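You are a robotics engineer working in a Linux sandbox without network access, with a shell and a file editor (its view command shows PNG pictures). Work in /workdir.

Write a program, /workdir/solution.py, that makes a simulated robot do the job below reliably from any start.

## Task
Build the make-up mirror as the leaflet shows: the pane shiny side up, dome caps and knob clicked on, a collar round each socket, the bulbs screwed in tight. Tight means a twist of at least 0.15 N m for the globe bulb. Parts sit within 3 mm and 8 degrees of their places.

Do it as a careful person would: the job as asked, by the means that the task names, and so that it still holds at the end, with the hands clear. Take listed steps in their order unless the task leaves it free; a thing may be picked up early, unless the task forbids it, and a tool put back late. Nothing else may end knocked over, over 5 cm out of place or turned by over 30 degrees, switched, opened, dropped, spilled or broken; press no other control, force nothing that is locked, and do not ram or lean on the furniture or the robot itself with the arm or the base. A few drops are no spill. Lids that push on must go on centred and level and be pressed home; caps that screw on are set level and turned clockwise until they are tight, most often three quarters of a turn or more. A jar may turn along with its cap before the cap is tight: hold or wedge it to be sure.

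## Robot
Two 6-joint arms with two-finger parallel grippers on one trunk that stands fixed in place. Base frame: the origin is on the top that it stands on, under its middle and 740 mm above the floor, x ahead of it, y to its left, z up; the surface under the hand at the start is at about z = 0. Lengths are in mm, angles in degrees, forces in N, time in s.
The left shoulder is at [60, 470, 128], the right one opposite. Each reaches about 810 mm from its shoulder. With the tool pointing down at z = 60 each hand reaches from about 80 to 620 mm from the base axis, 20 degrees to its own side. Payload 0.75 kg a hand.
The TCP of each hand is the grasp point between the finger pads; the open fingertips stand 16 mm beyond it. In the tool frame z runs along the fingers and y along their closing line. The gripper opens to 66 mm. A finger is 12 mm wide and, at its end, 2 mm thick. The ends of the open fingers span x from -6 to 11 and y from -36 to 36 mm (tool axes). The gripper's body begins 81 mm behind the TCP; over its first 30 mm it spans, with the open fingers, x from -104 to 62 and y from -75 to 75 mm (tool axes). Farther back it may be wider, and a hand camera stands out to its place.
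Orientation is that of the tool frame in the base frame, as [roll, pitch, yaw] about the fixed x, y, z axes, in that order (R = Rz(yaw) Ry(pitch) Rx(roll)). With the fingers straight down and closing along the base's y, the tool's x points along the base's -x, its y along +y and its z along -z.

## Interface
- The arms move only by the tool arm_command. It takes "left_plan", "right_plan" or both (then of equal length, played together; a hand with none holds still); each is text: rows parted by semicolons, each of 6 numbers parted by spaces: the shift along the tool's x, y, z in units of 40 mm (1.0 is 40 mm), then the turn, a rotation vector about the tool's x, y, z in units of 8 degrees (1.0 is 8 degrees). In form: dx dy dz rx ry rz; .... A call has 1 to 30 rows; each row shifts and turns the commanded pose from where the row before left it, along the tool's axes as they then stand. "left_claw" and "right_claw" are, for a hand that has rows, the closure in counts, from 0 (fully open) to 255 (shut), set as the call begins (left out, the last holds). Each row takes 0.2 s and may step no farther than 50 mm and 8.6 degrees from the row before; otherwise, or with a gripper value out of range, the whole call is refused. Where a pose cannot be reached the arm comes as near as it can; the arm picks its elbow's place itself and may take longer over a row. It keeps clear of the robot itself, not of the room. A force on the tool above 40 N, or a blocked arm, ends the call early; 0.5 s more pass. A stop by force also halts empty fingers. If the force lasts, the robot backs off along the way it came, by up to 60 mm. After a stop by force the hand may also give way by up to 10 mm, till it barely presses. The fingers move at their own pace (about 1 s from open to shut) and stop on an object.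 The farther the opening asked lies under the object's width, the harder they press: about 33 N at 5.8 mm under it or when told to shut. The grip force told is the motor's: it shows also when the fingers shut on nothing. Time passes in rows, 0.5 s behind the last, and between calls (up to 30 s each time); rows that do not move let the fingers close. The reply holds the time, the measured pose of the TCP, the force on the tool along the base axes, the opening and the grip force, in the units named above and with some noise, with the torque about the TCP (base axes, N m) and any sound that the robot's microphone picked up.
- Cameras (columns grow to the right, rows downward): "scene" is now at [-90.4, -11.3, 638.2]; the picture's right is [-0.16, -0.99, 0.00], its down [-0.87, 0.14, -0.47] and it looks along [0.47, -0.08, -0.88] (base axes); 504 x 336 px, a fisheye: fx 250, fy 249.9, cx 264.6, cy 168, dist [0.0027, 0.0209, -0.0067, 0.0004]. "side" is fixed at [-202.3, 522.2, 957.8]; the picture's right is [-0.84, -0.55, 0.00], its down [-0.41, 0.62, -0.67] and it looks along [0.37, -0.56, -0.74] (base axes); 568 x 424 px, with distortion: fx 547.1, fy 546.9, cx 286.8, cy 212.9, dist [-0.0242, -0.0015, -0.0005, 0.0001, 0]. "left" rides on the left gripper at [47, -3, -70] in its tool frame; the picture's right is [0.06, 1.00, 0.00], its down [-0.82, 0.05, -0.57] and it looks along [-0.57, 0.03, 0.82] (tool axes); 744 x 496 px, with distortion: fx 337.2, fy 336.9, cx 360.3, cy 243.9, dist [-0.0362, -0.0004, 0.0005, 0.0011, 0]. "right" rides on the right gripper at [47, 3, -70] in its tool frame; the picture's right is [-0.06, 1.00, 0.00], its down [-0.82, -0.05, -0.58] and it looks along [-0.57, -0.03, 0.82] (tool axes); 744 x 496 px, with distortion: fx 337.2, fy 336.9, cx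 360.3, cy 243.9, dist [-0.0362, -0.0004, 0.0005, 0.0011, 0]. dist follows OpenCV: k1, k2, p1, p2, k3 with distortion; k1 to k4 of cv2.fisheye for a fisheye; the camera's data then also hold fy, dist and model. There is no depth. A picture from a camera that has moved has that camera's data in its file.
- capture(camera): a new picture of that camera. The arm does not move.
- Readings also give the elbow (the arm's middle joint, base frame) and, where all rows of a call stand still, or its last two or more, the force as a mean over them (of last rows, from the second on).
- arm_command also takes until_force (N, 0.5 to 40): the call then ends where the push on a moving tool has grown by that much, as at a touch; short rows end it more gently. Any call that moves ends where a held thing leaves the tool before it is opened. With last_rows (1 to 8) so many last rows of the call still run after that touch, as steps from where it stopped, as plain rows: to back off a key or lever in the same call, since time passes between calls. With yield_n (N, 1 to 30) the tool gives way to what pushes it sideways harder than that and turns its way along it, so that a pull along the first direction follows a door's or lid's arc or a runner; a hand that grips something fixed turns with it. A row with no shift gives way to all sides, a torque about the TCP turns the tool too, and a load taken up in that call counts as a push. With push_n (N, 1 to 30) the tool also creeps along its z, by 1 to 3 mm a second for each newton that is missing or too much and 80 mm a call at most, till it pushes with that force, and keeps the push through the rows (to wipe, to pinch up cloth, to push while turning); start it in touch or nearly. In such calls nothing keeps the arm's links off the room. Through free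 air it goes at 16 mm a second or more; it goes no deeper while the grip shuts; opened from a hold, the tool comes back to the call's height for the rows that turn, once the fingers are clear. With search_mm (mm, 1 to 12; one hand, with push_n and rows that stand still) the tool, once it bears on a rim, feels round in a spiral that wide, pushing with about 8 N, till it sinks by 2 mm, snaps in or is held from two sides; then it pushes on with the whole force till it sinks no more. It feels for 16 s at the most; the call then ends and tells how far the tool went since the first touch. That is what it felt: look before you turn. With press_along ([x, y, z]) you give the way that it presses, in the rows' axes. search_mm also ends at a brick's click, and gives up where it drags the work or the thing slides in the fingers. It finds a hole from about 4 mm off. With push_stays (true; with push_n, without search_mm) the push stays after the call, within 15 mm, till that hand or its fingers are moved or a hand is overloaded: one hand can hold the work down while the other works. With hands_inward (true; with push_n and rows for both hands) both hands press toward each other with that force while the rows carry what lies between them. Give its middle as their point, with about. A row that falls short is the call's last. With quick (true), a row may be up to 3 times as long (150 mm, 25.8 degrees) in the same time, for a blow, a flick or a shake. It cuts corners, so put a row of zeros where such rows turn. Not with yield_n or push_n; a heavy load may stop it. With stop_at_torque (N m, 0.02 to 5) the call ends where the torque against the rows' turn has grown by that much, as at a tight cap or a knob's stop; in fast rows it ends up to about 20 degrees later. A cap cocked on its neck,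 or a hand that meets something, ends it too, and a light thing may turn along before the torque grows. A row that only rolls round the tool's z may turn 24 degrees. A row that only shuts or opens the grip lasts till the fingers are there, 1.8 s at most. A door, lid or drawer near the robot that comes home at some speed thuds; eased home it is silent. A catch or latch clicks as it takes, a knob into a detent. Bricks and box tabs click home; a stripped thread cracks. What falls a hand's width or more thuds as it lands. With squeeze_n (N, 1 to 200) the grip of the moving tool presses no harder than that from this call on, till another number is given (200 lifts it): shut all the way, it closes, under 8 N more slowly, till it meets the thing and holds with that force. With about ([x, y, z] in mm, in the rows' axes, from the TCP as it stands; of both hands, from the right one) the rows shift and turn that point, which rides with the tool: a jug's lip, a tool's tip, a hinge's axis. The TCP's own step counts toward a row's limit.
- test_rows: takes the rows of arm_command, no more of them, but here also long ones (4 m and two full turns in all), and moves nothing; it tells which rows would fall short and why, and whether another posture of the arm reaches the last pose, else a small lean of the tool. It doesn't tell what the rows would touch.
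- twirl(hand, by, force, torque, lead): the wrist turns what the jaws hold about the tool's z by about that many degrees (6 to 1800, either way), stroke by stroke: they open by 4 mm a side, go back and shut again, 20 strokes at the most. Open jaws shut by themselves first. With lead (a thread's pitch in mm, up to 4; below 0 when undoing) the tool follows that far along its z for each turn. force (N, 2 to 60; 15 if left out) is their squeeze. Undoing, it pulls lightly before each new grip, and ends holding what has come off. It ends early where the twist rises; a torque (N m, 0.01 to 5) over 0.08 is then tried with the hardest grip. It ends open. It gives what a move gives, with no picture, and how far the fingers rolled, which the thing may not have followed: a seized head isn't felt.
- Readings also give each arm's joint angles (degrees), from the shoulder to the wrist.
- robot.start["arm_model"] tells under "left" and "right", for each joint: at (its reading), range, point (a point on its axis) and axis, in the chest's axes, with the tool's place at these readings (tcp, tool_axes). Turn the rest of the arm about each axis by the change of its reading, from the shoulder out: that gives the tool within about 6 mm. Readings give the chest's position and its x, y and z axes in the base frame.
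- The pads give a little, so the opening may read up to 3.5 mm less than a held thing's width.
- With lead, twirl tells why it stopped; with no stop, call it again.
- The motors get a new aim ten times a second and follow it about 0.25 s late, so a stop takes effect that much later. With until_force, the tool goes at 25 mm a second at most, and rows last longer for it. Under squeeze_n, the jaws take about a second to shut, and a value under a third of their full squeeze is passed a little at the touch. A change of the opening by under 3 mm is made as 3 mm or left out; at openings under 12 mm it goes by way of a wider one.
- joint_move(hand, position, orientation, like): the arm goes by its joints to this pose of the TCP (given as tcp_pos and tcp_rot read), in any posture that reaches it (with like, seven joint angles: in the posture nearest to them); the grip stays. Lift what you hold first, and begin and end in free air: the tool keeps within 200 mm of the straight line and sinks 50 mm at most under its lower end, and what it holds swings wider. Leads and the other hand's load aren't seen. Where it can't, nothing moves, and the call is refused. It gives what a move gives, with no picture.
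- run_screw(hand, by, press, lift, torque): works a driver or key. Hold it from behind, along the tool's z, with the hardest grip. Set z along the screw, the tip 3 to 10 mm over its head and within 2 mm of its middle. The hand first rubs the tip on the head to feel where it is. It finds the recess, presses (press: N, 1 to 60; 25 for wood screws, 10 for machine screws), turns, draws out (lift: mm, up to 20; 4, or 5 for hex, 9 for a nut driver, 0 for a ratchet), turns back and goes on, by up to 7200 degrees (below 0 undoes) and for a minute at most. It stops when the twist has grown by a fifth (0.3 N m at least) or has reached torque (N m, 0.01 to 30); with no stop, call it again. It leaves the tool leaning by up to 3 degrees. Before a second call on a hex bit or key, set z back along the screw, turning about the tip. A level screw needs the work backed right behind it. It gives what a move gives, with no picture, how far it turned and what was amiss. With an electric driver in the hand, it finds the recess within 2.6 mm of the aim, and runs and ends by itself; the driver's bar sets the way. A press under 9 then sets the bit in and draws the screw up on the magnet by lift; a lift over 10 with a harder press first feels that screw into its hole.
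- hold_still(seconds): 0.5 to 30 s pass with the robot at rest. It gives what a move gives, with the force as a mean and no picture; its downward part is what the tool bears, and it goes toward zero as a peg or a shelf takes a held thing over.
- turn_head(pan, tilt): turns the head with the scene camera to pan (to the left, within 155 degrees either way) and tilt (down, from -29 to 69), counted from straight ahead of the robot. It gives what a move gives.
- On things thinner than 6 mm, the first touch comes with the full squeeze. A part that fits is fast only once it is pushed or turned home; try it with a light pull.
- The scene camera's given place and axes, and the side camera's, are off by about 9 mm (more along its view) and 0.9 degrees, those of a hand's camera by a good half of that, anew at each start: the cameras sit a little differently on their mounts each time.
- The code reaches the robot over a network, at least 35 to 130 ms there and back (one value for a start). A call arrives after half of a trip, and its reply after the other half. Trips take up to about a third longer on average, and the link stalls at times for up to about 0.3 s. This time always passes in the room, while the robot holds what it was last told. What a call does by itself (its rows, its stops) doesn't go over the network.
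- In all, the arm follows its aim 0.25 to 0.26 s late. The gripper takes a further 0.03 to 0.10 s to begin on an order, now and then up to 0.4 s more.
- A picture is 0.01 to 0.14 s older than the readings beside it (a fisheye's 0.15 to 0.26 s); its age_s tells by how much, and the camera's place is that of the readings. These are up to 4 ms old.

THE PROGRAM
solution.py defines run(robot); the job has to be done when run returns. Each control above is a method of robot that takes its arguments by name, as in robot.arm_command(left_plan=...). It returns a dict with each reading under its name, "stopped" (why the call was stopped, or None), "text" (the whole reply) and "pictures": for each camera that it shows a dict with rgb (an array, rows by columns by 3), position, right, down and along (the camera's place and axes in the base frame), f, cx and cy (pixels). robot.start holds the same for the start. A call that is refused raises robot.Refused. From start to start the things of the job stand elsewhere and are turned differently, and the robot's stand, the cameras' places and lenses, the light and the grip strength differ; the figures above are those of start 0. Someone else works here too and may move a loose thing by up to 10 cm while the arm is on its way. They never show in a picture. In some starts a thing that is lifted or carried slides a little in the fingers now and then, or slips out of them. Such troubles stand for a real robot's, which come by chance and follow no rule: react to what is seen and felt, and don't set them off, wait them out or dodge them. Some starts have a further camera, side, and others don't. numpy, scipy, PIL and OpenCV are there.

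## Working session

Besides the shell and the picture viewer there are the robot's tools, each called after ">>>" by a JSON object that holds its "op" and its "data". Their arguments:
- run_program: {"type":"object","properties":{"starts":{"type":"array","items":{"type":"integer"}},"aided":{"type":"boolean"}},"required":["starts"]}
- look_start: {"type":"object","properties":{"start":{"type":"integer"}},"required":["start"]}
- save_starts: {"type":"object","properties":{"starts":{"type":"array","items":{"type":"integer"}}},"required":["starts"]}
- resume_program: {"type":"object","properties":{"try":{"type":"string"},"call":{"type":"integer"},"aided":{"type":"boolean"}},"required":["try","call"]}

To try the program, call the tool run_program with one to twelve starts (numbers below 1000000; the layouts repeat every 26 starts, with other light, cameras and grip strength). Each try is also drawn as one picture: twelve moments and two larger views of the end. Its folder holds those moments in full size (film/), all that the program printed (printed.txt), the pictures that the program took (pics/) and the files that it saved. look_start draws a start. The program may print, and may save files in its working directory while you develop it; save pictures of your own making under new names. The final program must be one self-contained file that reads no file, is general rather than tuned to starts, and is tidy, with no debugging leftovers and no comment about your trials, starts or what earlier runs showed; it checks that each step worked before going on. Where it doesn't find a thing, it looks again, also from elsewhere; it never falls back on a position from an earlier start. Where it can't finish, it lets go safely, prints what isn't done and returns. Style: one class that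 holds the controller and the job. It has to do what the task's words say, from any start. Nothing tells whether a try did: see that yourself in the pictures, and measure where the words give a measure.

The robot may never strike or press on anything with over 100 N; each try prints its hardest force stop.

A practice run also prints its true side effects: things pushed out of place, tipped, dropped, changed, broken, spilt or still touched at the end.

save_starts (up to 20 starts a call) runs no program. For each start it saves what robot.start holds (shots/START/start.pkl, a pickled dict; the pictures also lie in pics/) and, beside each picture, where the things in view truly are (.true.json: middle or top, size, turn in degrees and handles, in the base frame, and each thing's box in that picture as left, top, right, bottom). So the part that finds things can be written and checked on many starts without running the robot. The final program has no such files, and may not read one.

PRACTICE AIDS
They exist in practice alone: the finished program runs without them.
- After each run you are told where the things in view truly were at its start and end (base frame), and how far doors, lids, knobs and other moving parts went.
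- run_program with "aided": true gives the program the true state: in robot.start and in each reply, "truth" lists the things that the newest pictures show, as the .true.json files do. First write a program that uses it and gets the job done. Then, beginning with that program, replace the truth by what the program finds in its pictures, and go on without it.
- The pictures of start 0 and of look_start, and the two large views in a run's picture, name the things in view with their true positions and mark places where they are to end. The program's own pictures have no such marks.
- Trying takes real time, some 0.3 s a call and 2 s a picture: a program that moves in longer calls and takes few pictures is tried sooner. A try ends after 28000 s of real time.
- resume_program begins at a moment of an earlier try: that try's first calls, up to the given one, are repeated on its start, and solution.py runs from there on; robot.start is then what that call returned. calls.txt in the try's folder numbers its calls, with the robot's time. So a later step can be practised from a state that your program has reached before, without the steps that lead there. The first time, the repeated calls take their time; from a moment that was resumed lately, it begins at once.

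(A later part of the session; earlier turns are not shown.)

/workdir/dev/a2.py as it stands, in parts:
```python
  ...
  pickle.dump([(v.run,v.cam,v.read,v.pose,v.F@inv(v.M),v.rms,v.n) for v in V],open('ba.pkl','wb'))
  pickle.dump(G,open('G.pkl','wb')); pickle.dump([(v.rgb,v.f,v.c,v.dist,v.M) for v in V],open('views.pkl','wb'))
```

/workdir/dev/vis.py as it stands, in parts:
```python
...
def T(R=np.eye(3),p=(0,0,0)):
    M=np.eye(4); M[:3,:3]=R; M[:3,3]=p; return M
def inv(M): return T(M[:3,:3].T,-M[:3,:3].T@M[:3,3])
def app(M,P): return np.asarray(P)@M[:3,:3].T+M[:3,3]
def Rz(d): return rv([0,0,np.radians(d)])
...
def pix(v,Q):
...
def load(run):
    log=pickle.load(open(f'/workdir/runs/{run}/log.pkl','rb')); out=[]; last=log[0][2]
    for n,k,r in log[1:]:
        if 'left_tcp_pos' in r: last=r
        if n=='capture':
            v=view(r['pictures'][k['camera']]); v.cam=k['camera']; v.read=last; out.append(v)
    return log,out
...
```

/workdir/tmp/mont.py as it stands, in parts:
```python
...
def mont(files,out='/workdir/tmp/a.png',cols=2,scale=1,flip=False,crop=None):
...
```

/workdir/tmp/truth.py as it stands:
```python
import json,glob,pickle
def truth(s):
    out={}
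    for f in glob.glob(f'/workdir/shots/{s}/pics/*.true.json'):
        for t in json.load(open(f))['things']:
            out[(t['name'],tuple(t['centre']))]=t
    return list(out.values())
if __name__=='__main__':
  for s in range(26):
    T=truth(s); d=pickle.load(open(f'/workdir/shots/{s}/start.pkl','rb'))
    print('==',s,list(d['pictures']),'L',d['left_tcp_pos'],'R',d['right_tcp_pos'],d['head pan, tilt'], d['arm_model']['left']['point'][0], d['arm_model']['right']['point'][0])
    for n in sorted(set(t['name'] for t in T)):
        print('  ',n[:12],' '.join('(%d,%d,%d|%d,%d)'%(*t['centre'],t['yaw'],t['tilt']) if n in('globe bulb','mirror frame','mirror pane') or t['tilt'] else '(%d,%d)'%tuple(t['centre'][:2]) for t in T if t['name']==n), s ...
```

View /workdir/tmp/a.png

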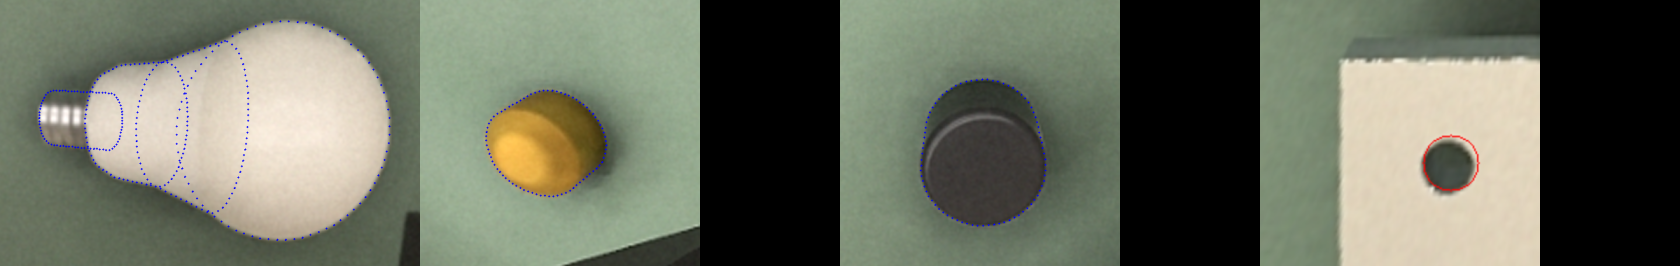

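View /workdir/start0/pics/000_side.png

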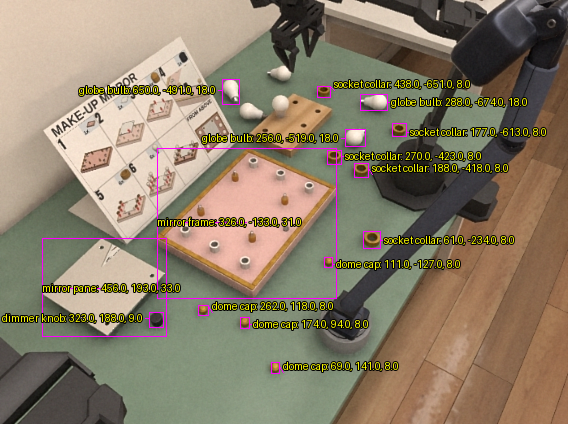

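```bash
cd /workdir/dev; python a11.py | tail -14; cd ..; python tmp/truth.py | grep -v '^==' | head -60; python - <<'E'
import json
print(json.dumps(json.load(open('/workdir/shots/0/pics/000_scene.true.json')))[:2500])
E
```

```text
0 88 [0.    0.066 0.   ] sd 0.177 g range -0.0 -0.0
0 217 [0.    0.082 0.   ] sd 0.128 g range -0.0 -0.0
1 100 [-2.8    0.144  1.528] sd 0.324 g range 0.18 0.46
1 130 [-2.6    0.156  1.255] sd 0.148 g range 0.13 0.43
2 105 [-1.793  0.701 -0.843] sd 0.208 g range 0.23 0.29
2 165 [-1.887  0.173  0.486] sd 0.25 g range 0.24 0.3
3 74 [ 5.722  0.165 11.303] sd 0.443 g range -0.06 0.04
3 284 [-2.417  0.02   9.401] sd 0.24 g range -0.02 0.02
4 97 [-2.212  0.206  0.36 ] sd 0.193 g range -0.06 0.07
4 269 [-2.287  0.12  -0.366] sd 0.185 g range -0.0 0.08
5 108 [-14.413   0.249   6.229] sd 0.339 g range -0.0 0.01
5 278 [-11.496   0.063   6.406] sd 0.296 g range -0.01 0.0
   dimmer knob (323,188) {(24.0, 24.0, 18.0)}
   dome cap (111,-127) (174,94) (69,141) (262,118) {(18.0, 18.0, 16.0)}
   globe bulb (650,-491,18|145,74) (256,-519,18|-90,74) (288,-674,18|5,74) {(45.0, 45.0, 80.0)}
   mirror frame (326,-133,31|-89,0) {(350.0, 260.0, 62.0)}
   mirror pane (456,193,33|-88,0) {(170.0, 180.0, 5.0)}
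   socket colla (188,-418) (655,-400) (270,-423) (61,-234) (438,-651) (177,-613) {(36.0, 36.0, 16.0)}
   dimmer knob (269,434) {(24.0, 24.0, 18.0)}
   dome cap (305,508) (51,203) (308,337) (225,331) {(18.0, 18.0, 16.0)}
   globe bulb (625,-198,18|-80,74) (330,-264,18|-101,74) (230,-158,18|120,74) {(45.0, 45.0, 80.0)}
   mirror frame (345,100,31|-90,0) {(350.0, 260.0, 62.0)}
   mirror pane (434,449,33|-85,0) {(170.0, 180.0, 5.0)}
   socket colla (266,-381) (341,-366) (254,-274) (78,-106) (164,-56) (160,-141) {(36.0, 36.0, 16.0)}
   dimmer knob (278,219) {(24.0, 24.0, 18.0)}
   dome cap (173,340) (188,245) (334,450) (197,397) {(18.0, 18.0, 16.0)}
   globe bulb (567,-215,18|70,74) (393,-270,48|-90,0) (446,-462,18|-33,74) {(45.0, 45.0, 80.0)}
   mirror frame (281,34,31|-174,0) {(350.0, 260.0, 62.0)}
   mirror pane (423,287,33|-87,0) {(170.0, 180.0, 5.0)}
   socket colla (102,-180) (209,-230) (96,-259) (258,-396) (289,-306) (216,-293) {(36.0, 36.0, 16.0)}
   dimmer knob (286,306) 
   dome cap (228,397) (59,245) (172,337) (475,522) 
   globe bulb (99,-8,18|-114,74) (370,-376,18|119,74) (94,-291,18|45,74) 
   mirror frame (317,82,31|-91,0) 
   mirror pane (388,436,33|-90,0) 
   socket colla (240,-228) (494,-393) (179,-198) (19,-219) (261,-158) (192,-328) 
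   dimmer knob (181,231) 
   dome cap (523,294) (165,337) (521,346) (173,595) 
   globe bulb (219,-301,18|-24,74) (560,-131,18|-115,74) (170,-177,18|176,74) 
   mirror frame (345,150,31|-90,0) 
   mirror pane (317,493,33|-101,0) 
   socket colla (294,-247) (312,-167) (480,-328) (399,-358) (164,-1) (306,-87) 
   dimmer knob (277,465) 
   dome cap (209,249) (504,249) (124,330) (154,104) 
   globe bulb (311,-247,18|-83,74) (262,-455,18|-156,74) (489,-421,18|-1,74) 
   mirror frame (347,41,31|-88,0) 
   mirror pane (467,386,33|-80,0) 
   socket colla (74,-208) (137,-196) (234,-279) (652,-247) (149,-369) (76,-63) 
   dimmer knob (507,251) 
   dome cap (124,303) (358,253) (530,171) (330,486) 
   globe bulb (321,-215,18|-114,74) (625,-304,18|107,74) (96,-238,18|-73,74) 
   mirror frame (345,50,31|-90,0) 
   mirror pane (415,349,33|-74,0) 
   socket colla (86,-333) (256,-173) (159,-312) (82,-105) (220,-270) (268,-442) 
   dimmer knob (354,505) 
   dome cap (94,35) (150,144) (228,418) (282,534) 
   globe bulb (523,-221,18|85,74) (393,-270,48|-90,0) (615,-262,18|-171,74) 
   mirror frame (345,50,31|-90,0) 
   mirror pane (471,371,33|-87,0) 
   socket colla (290,-328) (153,-44) (350,-433) (222,-444) (208,-180) (26,-144) 
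   dimmer knob (172,170) 
   dome cap (158,220) (156,259) (188,403) (242,449) 
   globe bulb (532,-133,18|-91,73) (135,15,18|109,74) (400,-316,18|5,74) 
   mirror frame (345,150,31|-90,0) 
   mirror pane (394,491,33|-70,0) 
   socket colla (298,-87) (282,-233) (289,-161) (132,-161) (329,-381) (259,-345) 
   dimmer knob (202,382) 
   dome cap (228,296) (132,132) (44,122) (183,98) 
   globe bulb (589,-399,18|-180,74) (393,-370,48|-90,0) (417,-555,18|-132,74) 
   mirror frame (346,-27,31|-88,0) 
   mirror pane (369,302,33|-79,0) 
   socket colla (161,-153) (239,-293) (232,-508) (103,-217) (83,-334) (320,-502) 
{"time_s": 0.0, "things": [{"name": "mirror frame", "centre": [326.0, -133.0, 31.0], "size": [350.0, 260.0, 62.0], "yaw": -89.0, "tilt": 0, "foot_top_z": [0.0, 62.0], "box": [219, 98, 349, 189]}, {"name": "mirror pane", "centre": [456.0, 193.0, 33.0], "size": [170.0, 180.0, 5.0], "yaw": -88.0, "tilt": 0, "foot_top_z": [30.0, 35.0], "box": [149, 94, 203, 147]}, {"name": "socket collar", "centre": [188.0, -418.0, 8.0], "size": [36.0, 36.0, 16.0], "yaw": 68.0, "tilt": 0, "foot_top_z": [0.0, 16.0], "box": [372, 160, 385, 172]}, {"name": "socket collar", "centre": [655.0, -400.0, 8.0], "size": [36.0, 36.0, 16.0], "yaw": 86.0, "tilt": 0, "foot_top_z": [0.0, 16.0], "box": [325, 62, 333, 71]}, {"name": "socket collar", "centre": [270.0, -423.0, 8.0], "size": [36.0, 36.0, 16.0], "yaw": -12.0, "tilt": 0, "foot_top_z": [0.0, 16.0], "box": [364, 138, 376, 150]}, {"name": "socket collar", "centre": [61.0, -234.0, 8.0], "size": [36.0, 36.0, 16.0], "yaw": -155.0, "tilt": 0, "foot_top_z": [0.0, 16.0], "box": [330, 210, 344, 223]}, {"name": "socket collar", "centre": [438.0, -651.0, 8.0], "size": [36.0, 36.0, 16.0], "yaw": -72.0, "tilt": 0, "foot_top_z": [0.0, 16.0], "box": [397, 96,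 407, 107]}, {"name": "socket collar", "centre": [177.0, -613.0, 8.0], "size": [36.0, 36.0, 16.0], "yaw": 61.0, "tilt": 0, "foot_top_z": [0.0, 16.0], "box": [420, 155, 430, 166]}, {"name": "dome cap", "centre": [111.0, -127.0, 8.0], "size": [18.0, 18.0, 16.0], "yaw": 49.0, "tilt": 0, "foot_top_z": [0.0, 16.0]}, {"name": "dome cap", "centre": [174.0, 94.0, 8.0], "size": [18.0, 18.0, 16.0], "yaw": 177.0, "tilt": 0, "foot_top_z": [0.0, 16.0]}, {"name": "dome cap", "centre": [69.0, 141.0, 8.0], "size": [18.0, 18.0, 16.0], "yaw": 53.0, "tilt": 0, "foot_top_z": [0.0, 16.0], "box": [193, 233, 202, 242]}, {"name": "dome cap", "centre": [262.0, 118.0, 8.0], "size": [18.0, 18.0, 16.0], "yaw": 88.0, "tilt": 0, "foot_top_z": [0.0, 16.0]}, {"name": "dimmer knob", "centre": [323.0, 188.0, 9.0], "size": [24.0, 24.0, 18.0], "yaw": 58.0, "tilt": 0, "foot_top_z": [0.0, 18.0], "box": [173, 152, 182, 162]}, {"name": "globe bulb", "centre": [650.0, -491.0, 18.0], "size": [45.0, 45.0, 80.0], "yaw": 145.0, "tilt": 74, "foot_top_z": [-15.0, 50.0], "box": [343, 56, 356, 73]}, {"name": "globe bulb", "centre": [256.0, -519.0, 18.0], "size": [45.0, 45.0, 80.0], "yaw": -90.0, "tilt": 74, "foot_top_z": [-15.0, 50.0], "box": [387, 134, 405, 149]}, {"name": "globe bulb", "centre": [288.0, -674.0, 18.0], "size": [45.0, 45.0, 8
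```

View /workdir/tmp/a.png

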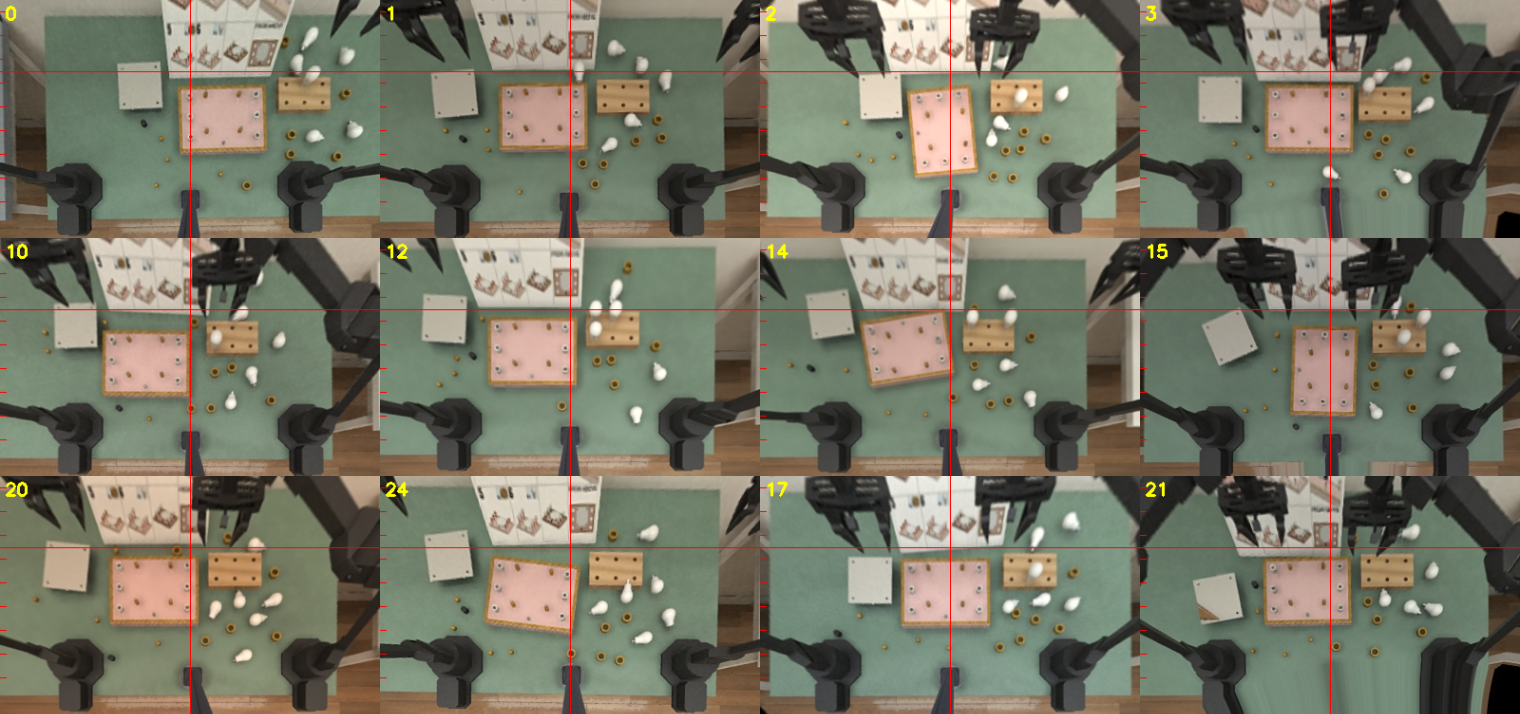

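```bash
cd /workdir/dev; cat > b1.py <<'E'
from vis import *
import sys; sys.path.insert(0,'../tmp'); from mont import mont; from truth import truth
np.set_printoptions(precision=2,suppress=True,linewidth=200)
for s in range(26):
    d=pickle.load(open(f'../shots/{s}/start.pkl','rb')); o=[]
    for c in('scene','left','right'):
        im=d['pictures'][c]['rgb'].astype(np.float32)+1; R,G,B=cv2.split(cv2.blur(im,(3,3))); red=np.log(R/G); yel=np.log(G/B); k=(red<-0.06)&(G>60)
        o+=[np.median(red[k]),np.median(yel[k]),np.median(G[k])/100]
    f=[t for t in truth(s) if t['name']=='mirror frame'][0]; F=T(Rz(f['yaw']),f['centre'])
    S=app(F,[[a*130,b*80,0] for a in(-1,1) for b in(-1,0,1)])[:,:2]; dd=np.minimum(np.linalg.norm(S-[60,470],axis=1),np.linalg.norm(S-[60,-470],axis=1))
    print(s,np.array(o),f['centre'][:2],f['yaw'],np.sort(dd)[-2:].round())
log,V=load('004_start6'); print(len(V),[v.cam for v in V[48:]])
mont([v.rgb[...,::-1].copy() for v in V[48:]],cols=3,scale=.7)
E
python b1.py
```

```text
0 [-0.18  0.16  1.3  -0.12  0.19  1.33 -0.11  0.19  1.21] [326.0, -133.0] -89.0 [536. 581.]
1 [-0.14  0.17  1.19 -0.1   0.2   1.21 -0.13  0.16  1.32] [345.0, 100.0] -90.0 [524. 572.]
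2 [-0.13  0.16  1.6  -0.12  0.19  1.2  -0.11  0.19  1.19] [281.0, 34.0] -174.0 [549. 566.]
3 [-0.14  0.15  1.24 -0.16  0.22  1.08 -0.14  0.17  1.17] [317.0, 82.0] -91.0 [493. 538.]
4 [-0.16  0.17  1.27 -0.16  0.15  1.12 -0.13  0.13  1.16] [345.0, 150.0] -90.0 [533. 579.]
5 [-0.14  0.16  1.2  -0.13  0.15  1.31 -0.14  0.17  1.3 ] [347.0, 41.0] -88.0 [480. 534.]
6 [-0.16  0.15  1.36 -0.16  0.15  1.36 -0.15  0.15  1.22] [345.0, 50.0] -90.0 [483. 534.]
7 [-0.14  0.16  1.16 -0.16  0.21  1.12 -0.11  0.18  1.12] [345.0, 50.0] -90.0 [483. 534.]
8 [-0.15  0.16  1.17 -0.19  0.12  1.17 -0.12  0.17  1.06] [345.0, 150.0] -90.0 [533. 579.]
9 [-0.14  0.19  1.1  -0.07  0.22  1.18 -0.14  0.17  1.26] [346.0, -27.0] -88.0 [487. 513.]
10 [-0.13  0.16  1.34 -0.12  0.18  1.4  -0.14  0.18  1.08] [317.0, 181.0] -90.0 [492. 538.]
11 [-0.07  0.17  1.18 -0.11  0.19  1.34 -0.13  0.18  1.14] [298.0, 9.0] -8.0 [550. 589.]
12 [-0.15  0.16  1.4  -0.12  0.18  1.21 -0.12  0.2   1.22] [337.0, 148.0] -91.0 [529. 576.]
13 [-0.16  0.13  1.33 -0.12  0.15  1.05 -0.15  0.16  1.34] [302.0, 98.0] 83.0 [494. 527.]
14 [-0.16  0.16  1.28 -0.08  0.2   1.32 -0.13  0.19  1.36] [375.0, 165.0] 99.0 [548. 591.]
15 [-0.16  0.13  1.15 -0.16  0.14  1.13 -0.17  0.14  1.03] [292.0, 30.0] 178.0 [549. 573.]
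16 [-0.13  0.16  1.28 -0.18  0.16  0.9  -0.14  0.17  1.38] [380.0, 166.0] -93.0 [535. 589.]
17 [-0.18  0.12  1.44 -0.16  0.16  1.25 -0.14  0.15  1.37] [338.0, 16.0] -90.0 [483. 505.]
18 [-0.18  0.13  1.19 -0.19  0.12  1.01 -0.16  0.14  1.36] [320.0, 17.0] -86.0 [459. 503.]
19 [-0.13  0.2   1.16 -0.12  0.19  1.2  -0.12  0.18  1.27] [334.0, 31.0] -90.0 [470. 513.]
20 [-0.07  0.23  1.3  -0.14  0.18  1.21 -0.13  0.19  1.15] [345.0, 150.0] -90.0 [533. 579.]
21 [-0.17  0.15  1.25 -0.11  0.16  1.23 -0.11  0.19  1.25] [348.0, 102.0] -89.0 [529. 578.]
22 [-0.14  0.2   1.4  -0.12  0.2   1.42 -0.13  0.18  1.57] [345.0, 150.0] -90.0 [533. 579.]
23 [-0.12  0.18  1.36 -0.1   0.2   1.12 -0.11  0.19  1.18] [344.0, 55.0] -94.0 [482. 527.]
24 [-0.14  0.17  1.38 -0.12  0.18  1.29 -0.12  0.16  1.43] [320.0, 160.0] -96.0 [504. 554.]
25 [-0.17  0.15  1.61 -0.13  0.18  1.27 -0.14  0.16  1.23] [376.0, 56.0] -88.0 [510. 565.]
60 ['left', 'right', 'left', 'right', 'left', 'right', 'left', 'right', 'left', 'right', 'left', 'right']
```

View /workdir/tmp/a.png

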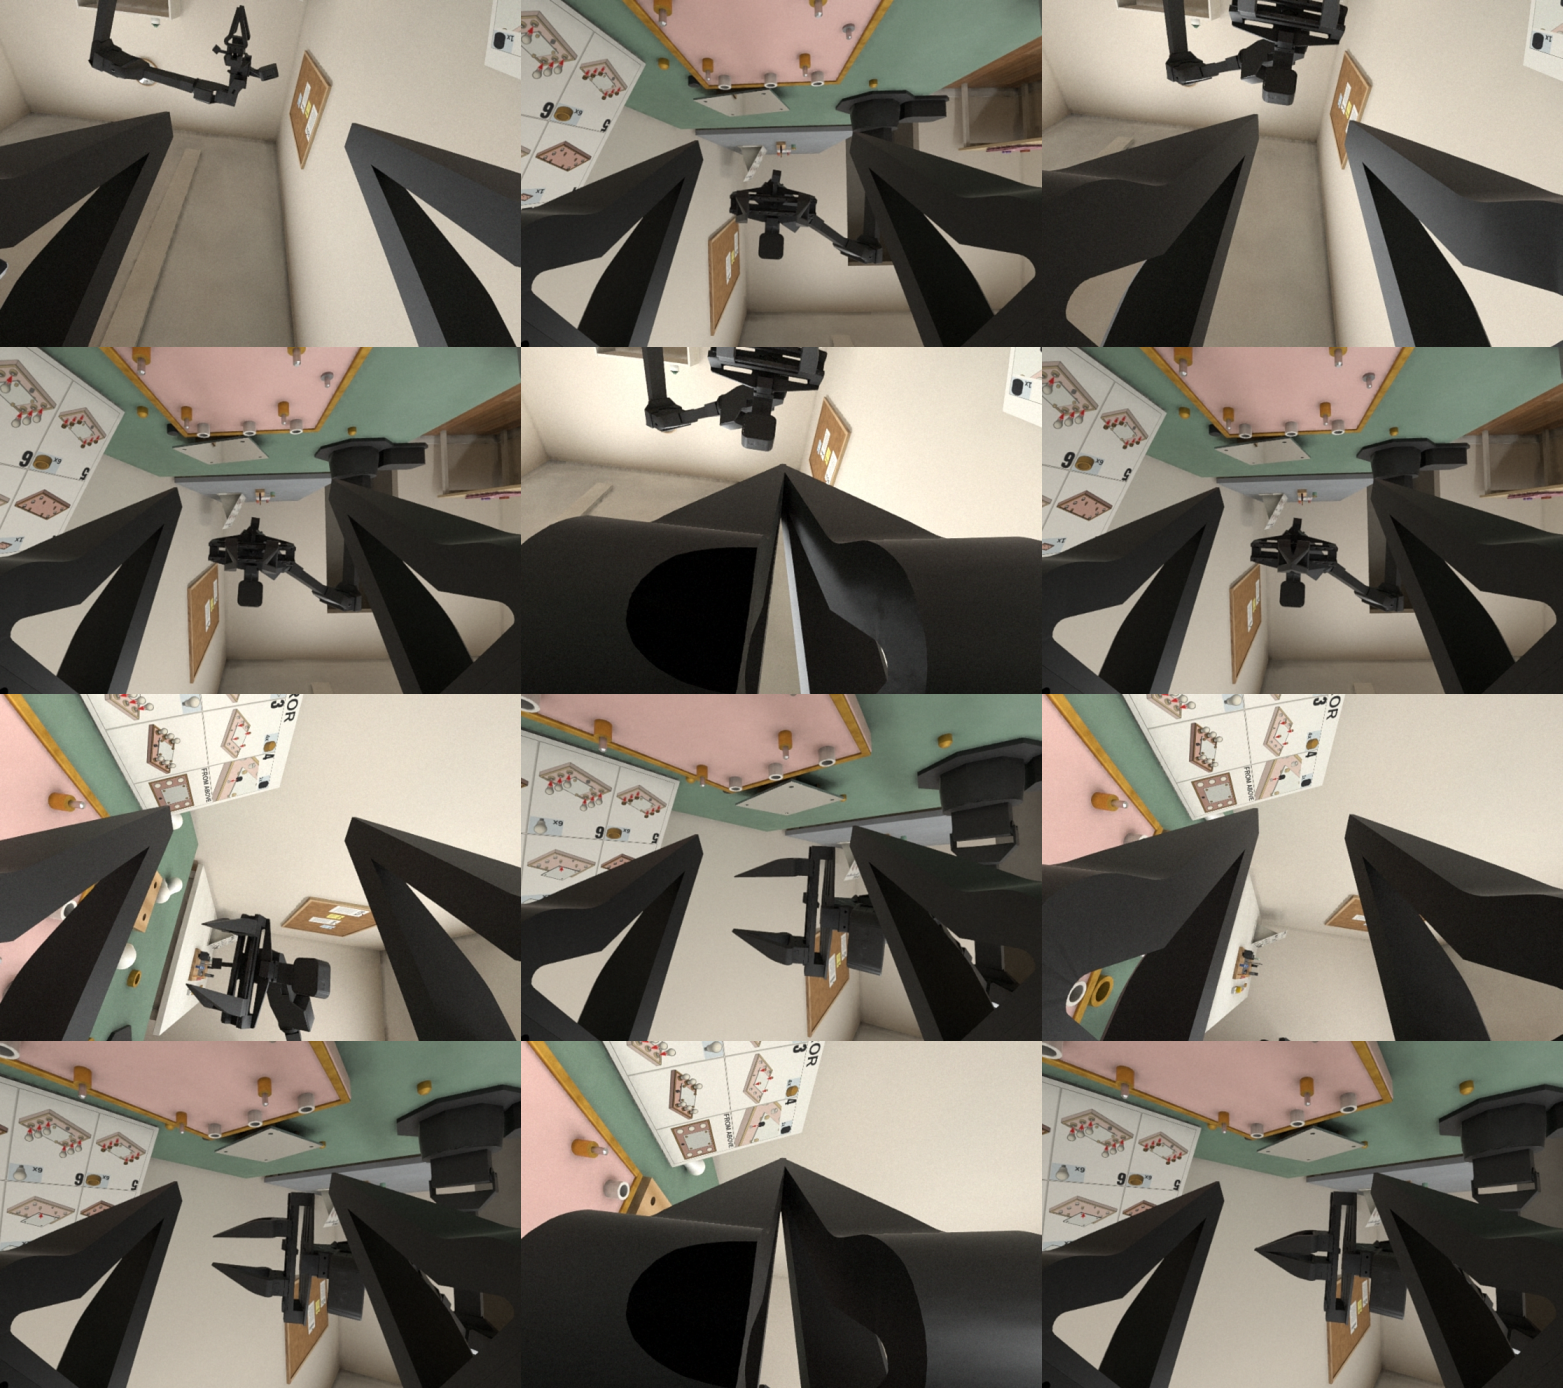

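```bash
cd /workdir/dev; cat > b2.py <<'E'
from vis import *
import sys; sys.path.insert(0,'../tmp'); from mont import mont
D=pickle.load(open('ba.pkl','rb')); W=pickle.load(open('views.pkl','rb'))
k=[i for i,d in enumerate(D) if d[0]=='004_start6' and d[5]<.3]
ims=[]
for i in k[::2][:20]:
    im=W[i][0][...,::-1].copy(); cv2.putText(im,str(i),(330,480),0,1.5,(0,255,255),3); ims.append(im)
mont(ims,cols=5,scale=.42)
E
python b2.py
```

```text
(no output)
```

View /workdir/tmp/a.png

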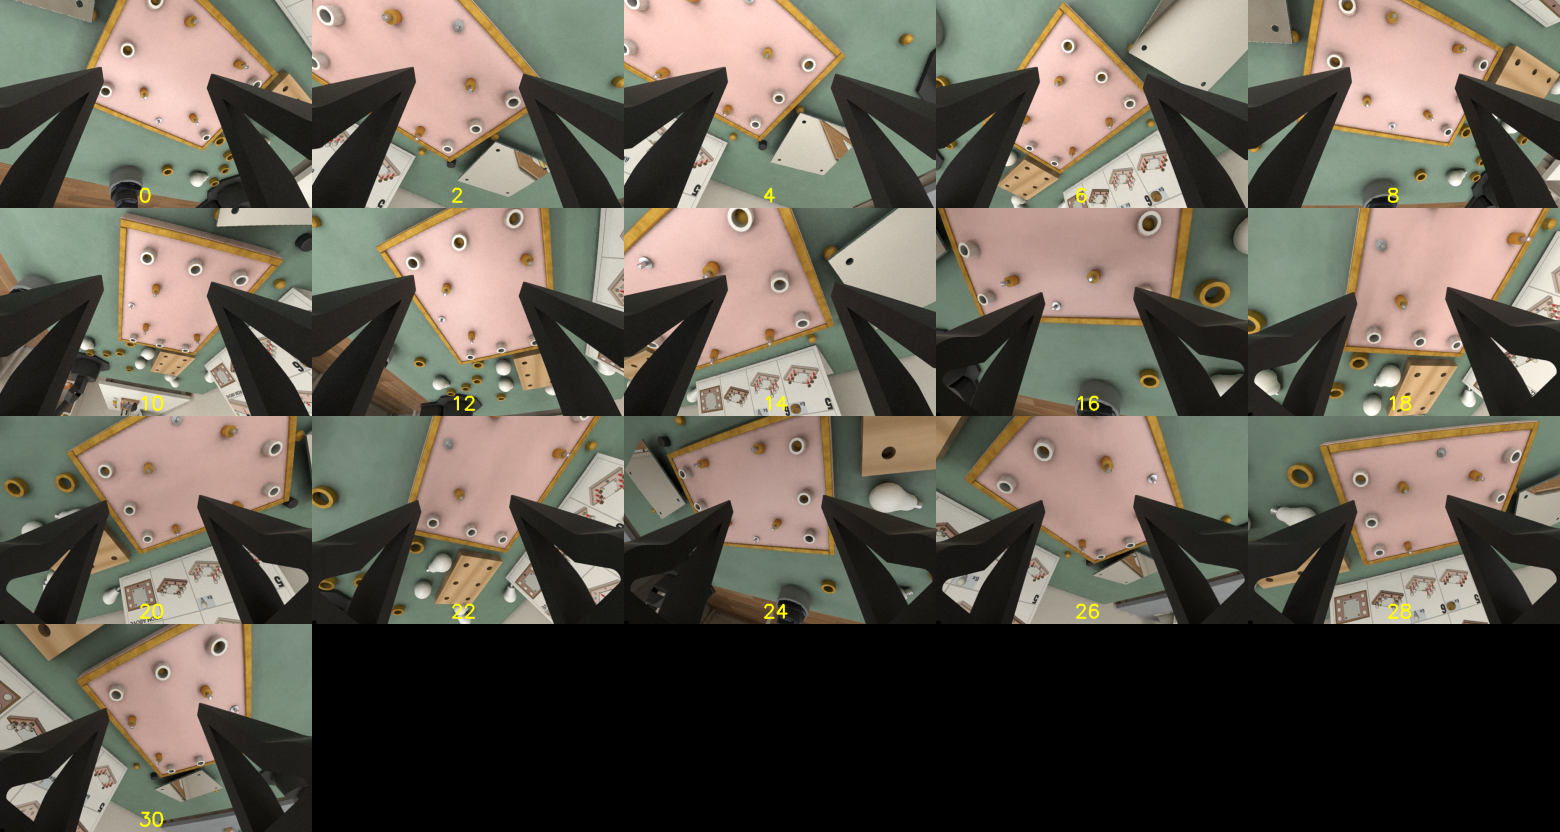

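```bash
cd /workdir/dev; cat > b3.py <<'E'
from vis import *
import sys,warnings; warnings.simplefilter('ignore'); sys.path.insert(0,'../tmp'); from mont import mont
D=pickle.load(open('ba.pkl','rb')); W=pickle.load(open('views.pkl','rb'))
def views(run):
    V=[]
    for d,w in zip(D,W):
        if d[0]==run and d[5]<.2:
            v=NS(rgb=w[0],f=w[1],c=w[2],dist=w[3],fish=False,pose=T(np.eye(3),[0,0,2])@d[4]); g=w[0].mean(2).astype(np.float32); g[cv2.dilate(cv2.morphologyEx((g<60).astype(np.uint8),cv2.MORPH_OPEN,np.ones((15,15))),np.ones((9,9)))>0]=np.nan; v.g=g; V.append(v)
    return V
def stack(V,P):
    o=[]
    for v in V:
        Q=app(inv(v.pose),P); uv=pix(v,Q).astype(np.float32); s=cv2.remap(v.g,uv[...,0],uv[...,1],cv2.INTER_LINEAR,borderValue=np.nan); s[Q[...,2]<50]=np.nan; o.append(s)
    return np.array(o)
def score(V,P):
    S=stack(V,P); H=np.array([s-cv2.blur(s,(9,9)) for s in S]); n=np.isfinite(H).sum(0); return ((np.nansum(H,0)**2-np.nansum(H*H,0)).sum())/((n-1)*np.nansum(H*H,0)).sum()
out=[]
for run in('004_start6','004_start17'):
    V=views(run); a,b=np.meshgrid(np.arange(300,-250,-3.),np.arange(300,0,-3.)); R=[]
    pl=lambda x,l,a,b:np.stack([x+b*np.sin(np.radians(l)),a,b*np.cos(np.radians(l))],-1)
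    R=max((score(V,pl(x,l,a,b)),x,l) for x in range(510,570,6) for l in range(20,50,3)); R=max((score(V,pl(x,l,a,b)),x,l) for x in R[1]+np.arange(-4,5) for l in R[2]+np.arange(-3,4)); print(R)
    a,b=np.meshgrid(np.arange(330,-270,-1.),np.arange(360,-40,-1.)); out.append(np.nan_to_num(np.nanmedian(stack(V,pl(R[1],R[2],a,b)),0)).astype(np.uint8))
V=views('004_start6'); a,b=np.meshgrid(np.arange(-180,-420,-1.),np.arange(500,350,-1.)); print(max((score(V,np.stack([b,a,0*a+z],-1)),z) for z in range(20,45)))
a,b=np.meshgrid(np.arange(100,-500,-1.),np.arange(550,150,-1.)); out.append(np.nan_to_num(np.nanmedian(stack(V,np.stack([b,a,0*a+30],-1)),0)).astype(np.uint8))
for v in V: v.g=v.rgb.mean(2).astype(np.float32)
a,b=np.meshgrid(np.arange(600,-600,-2.),np.arange(700,-100,-2.)); S=stack(V,np.stack([b,a,0*a],-1)); out.append(np.nan_to_num(np.nanpercentile(S,80,axis=0)).astype(np.uint8))
mont(out,cols=2)
E
python b3.py
```

```text
(np.float64(nan), np.int64(506), np.int64(17))
(np.float64(nan), np.int64(506), np.int64(17))
(np.float64(0.715105600076793), 24)
```

View /workdir/tmp/a.png

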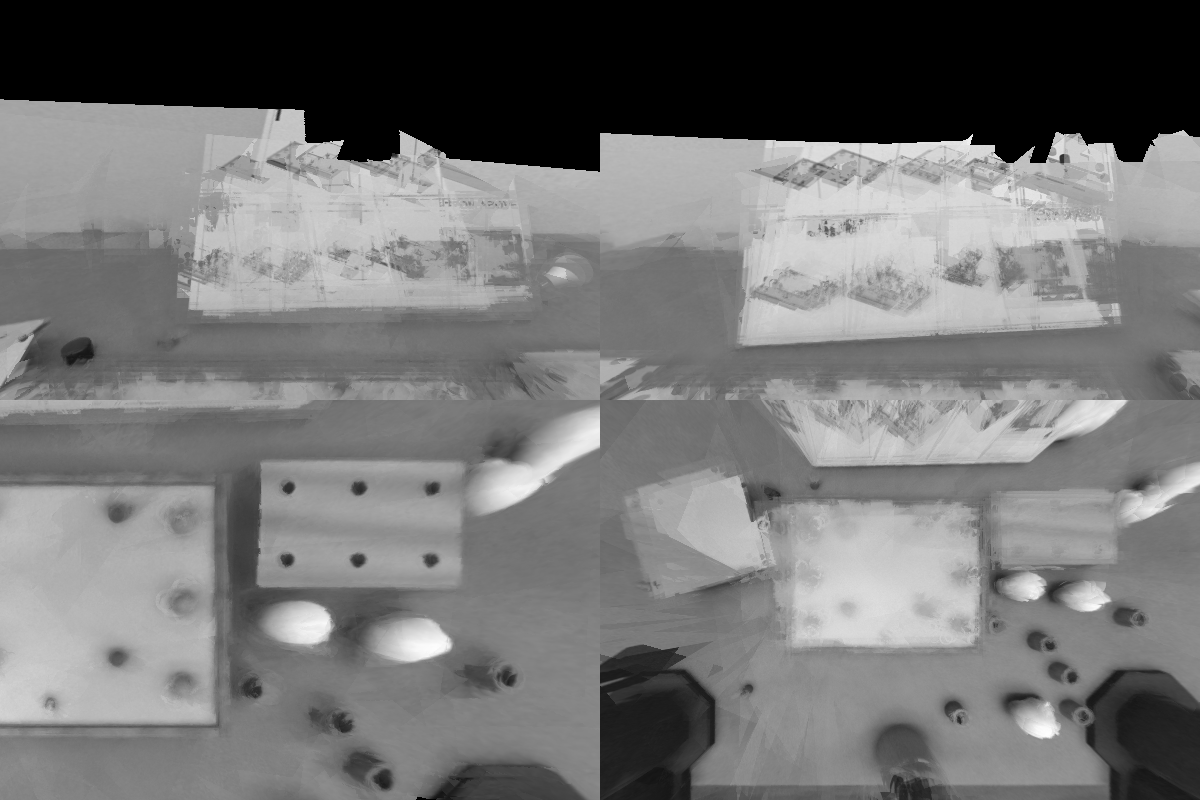

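```bash
cd /workdir/dev; sed -i 's/cv2.blur(s,(9,9))/cv2.GaussianBlur(s,(9,9),3)/' b3.py; python - <<'E'
exec(open('b3.py').read().split('out=[]\nfor run')[0])
from scipy.optimize import minimize
out=[]
for run in('004_start6','004_start17','004_start7'):
    V=views(run); a,b=np.meshgrid(np.arange(250,-250,-4.),np.arange(300,0,-4.))
    pl=lambda x,l,w,a,b:np.stack([x+b*np.sin(np.radians(l))-a*np.radians(w),a,b*np.cos(np.radians(l))],-1)
    R=max((score(V,pl(x,l,w,a,b)),x,l,w) for x in range(530,590,10) for l in range(20,56,5) for w in(-5,0,5)); r=minimize(lambda p:-score(V,pl(*p,a,b)),R[1:],method='Nelder-Mead',options=dict(maxfev=150,initial_simplex=np.array(R[1:])+np.vstack([np.zeros(3),np.diag([5,3,2])]))); print(r.x,r.fun)
    a,b=np.meshgrid(np.arange(250,-300,-1.),np.arange(360,-40,-1.)); out.append(np.nan_to_num(np.nanmedian(stack(V,pl(*r.x,a,b)),0)).astype(np.uint8))
mont(out,cols=3)
E
```

```text
[562.3175594   30.50500504   1.39103153] -0.9611688771676917
[529.93876505  30.36351363   4.20989306] -0.9629470182166983
[5.30855868e+02 3.29470949e+01 1.85911807e-01] -0.8234603634976829
```

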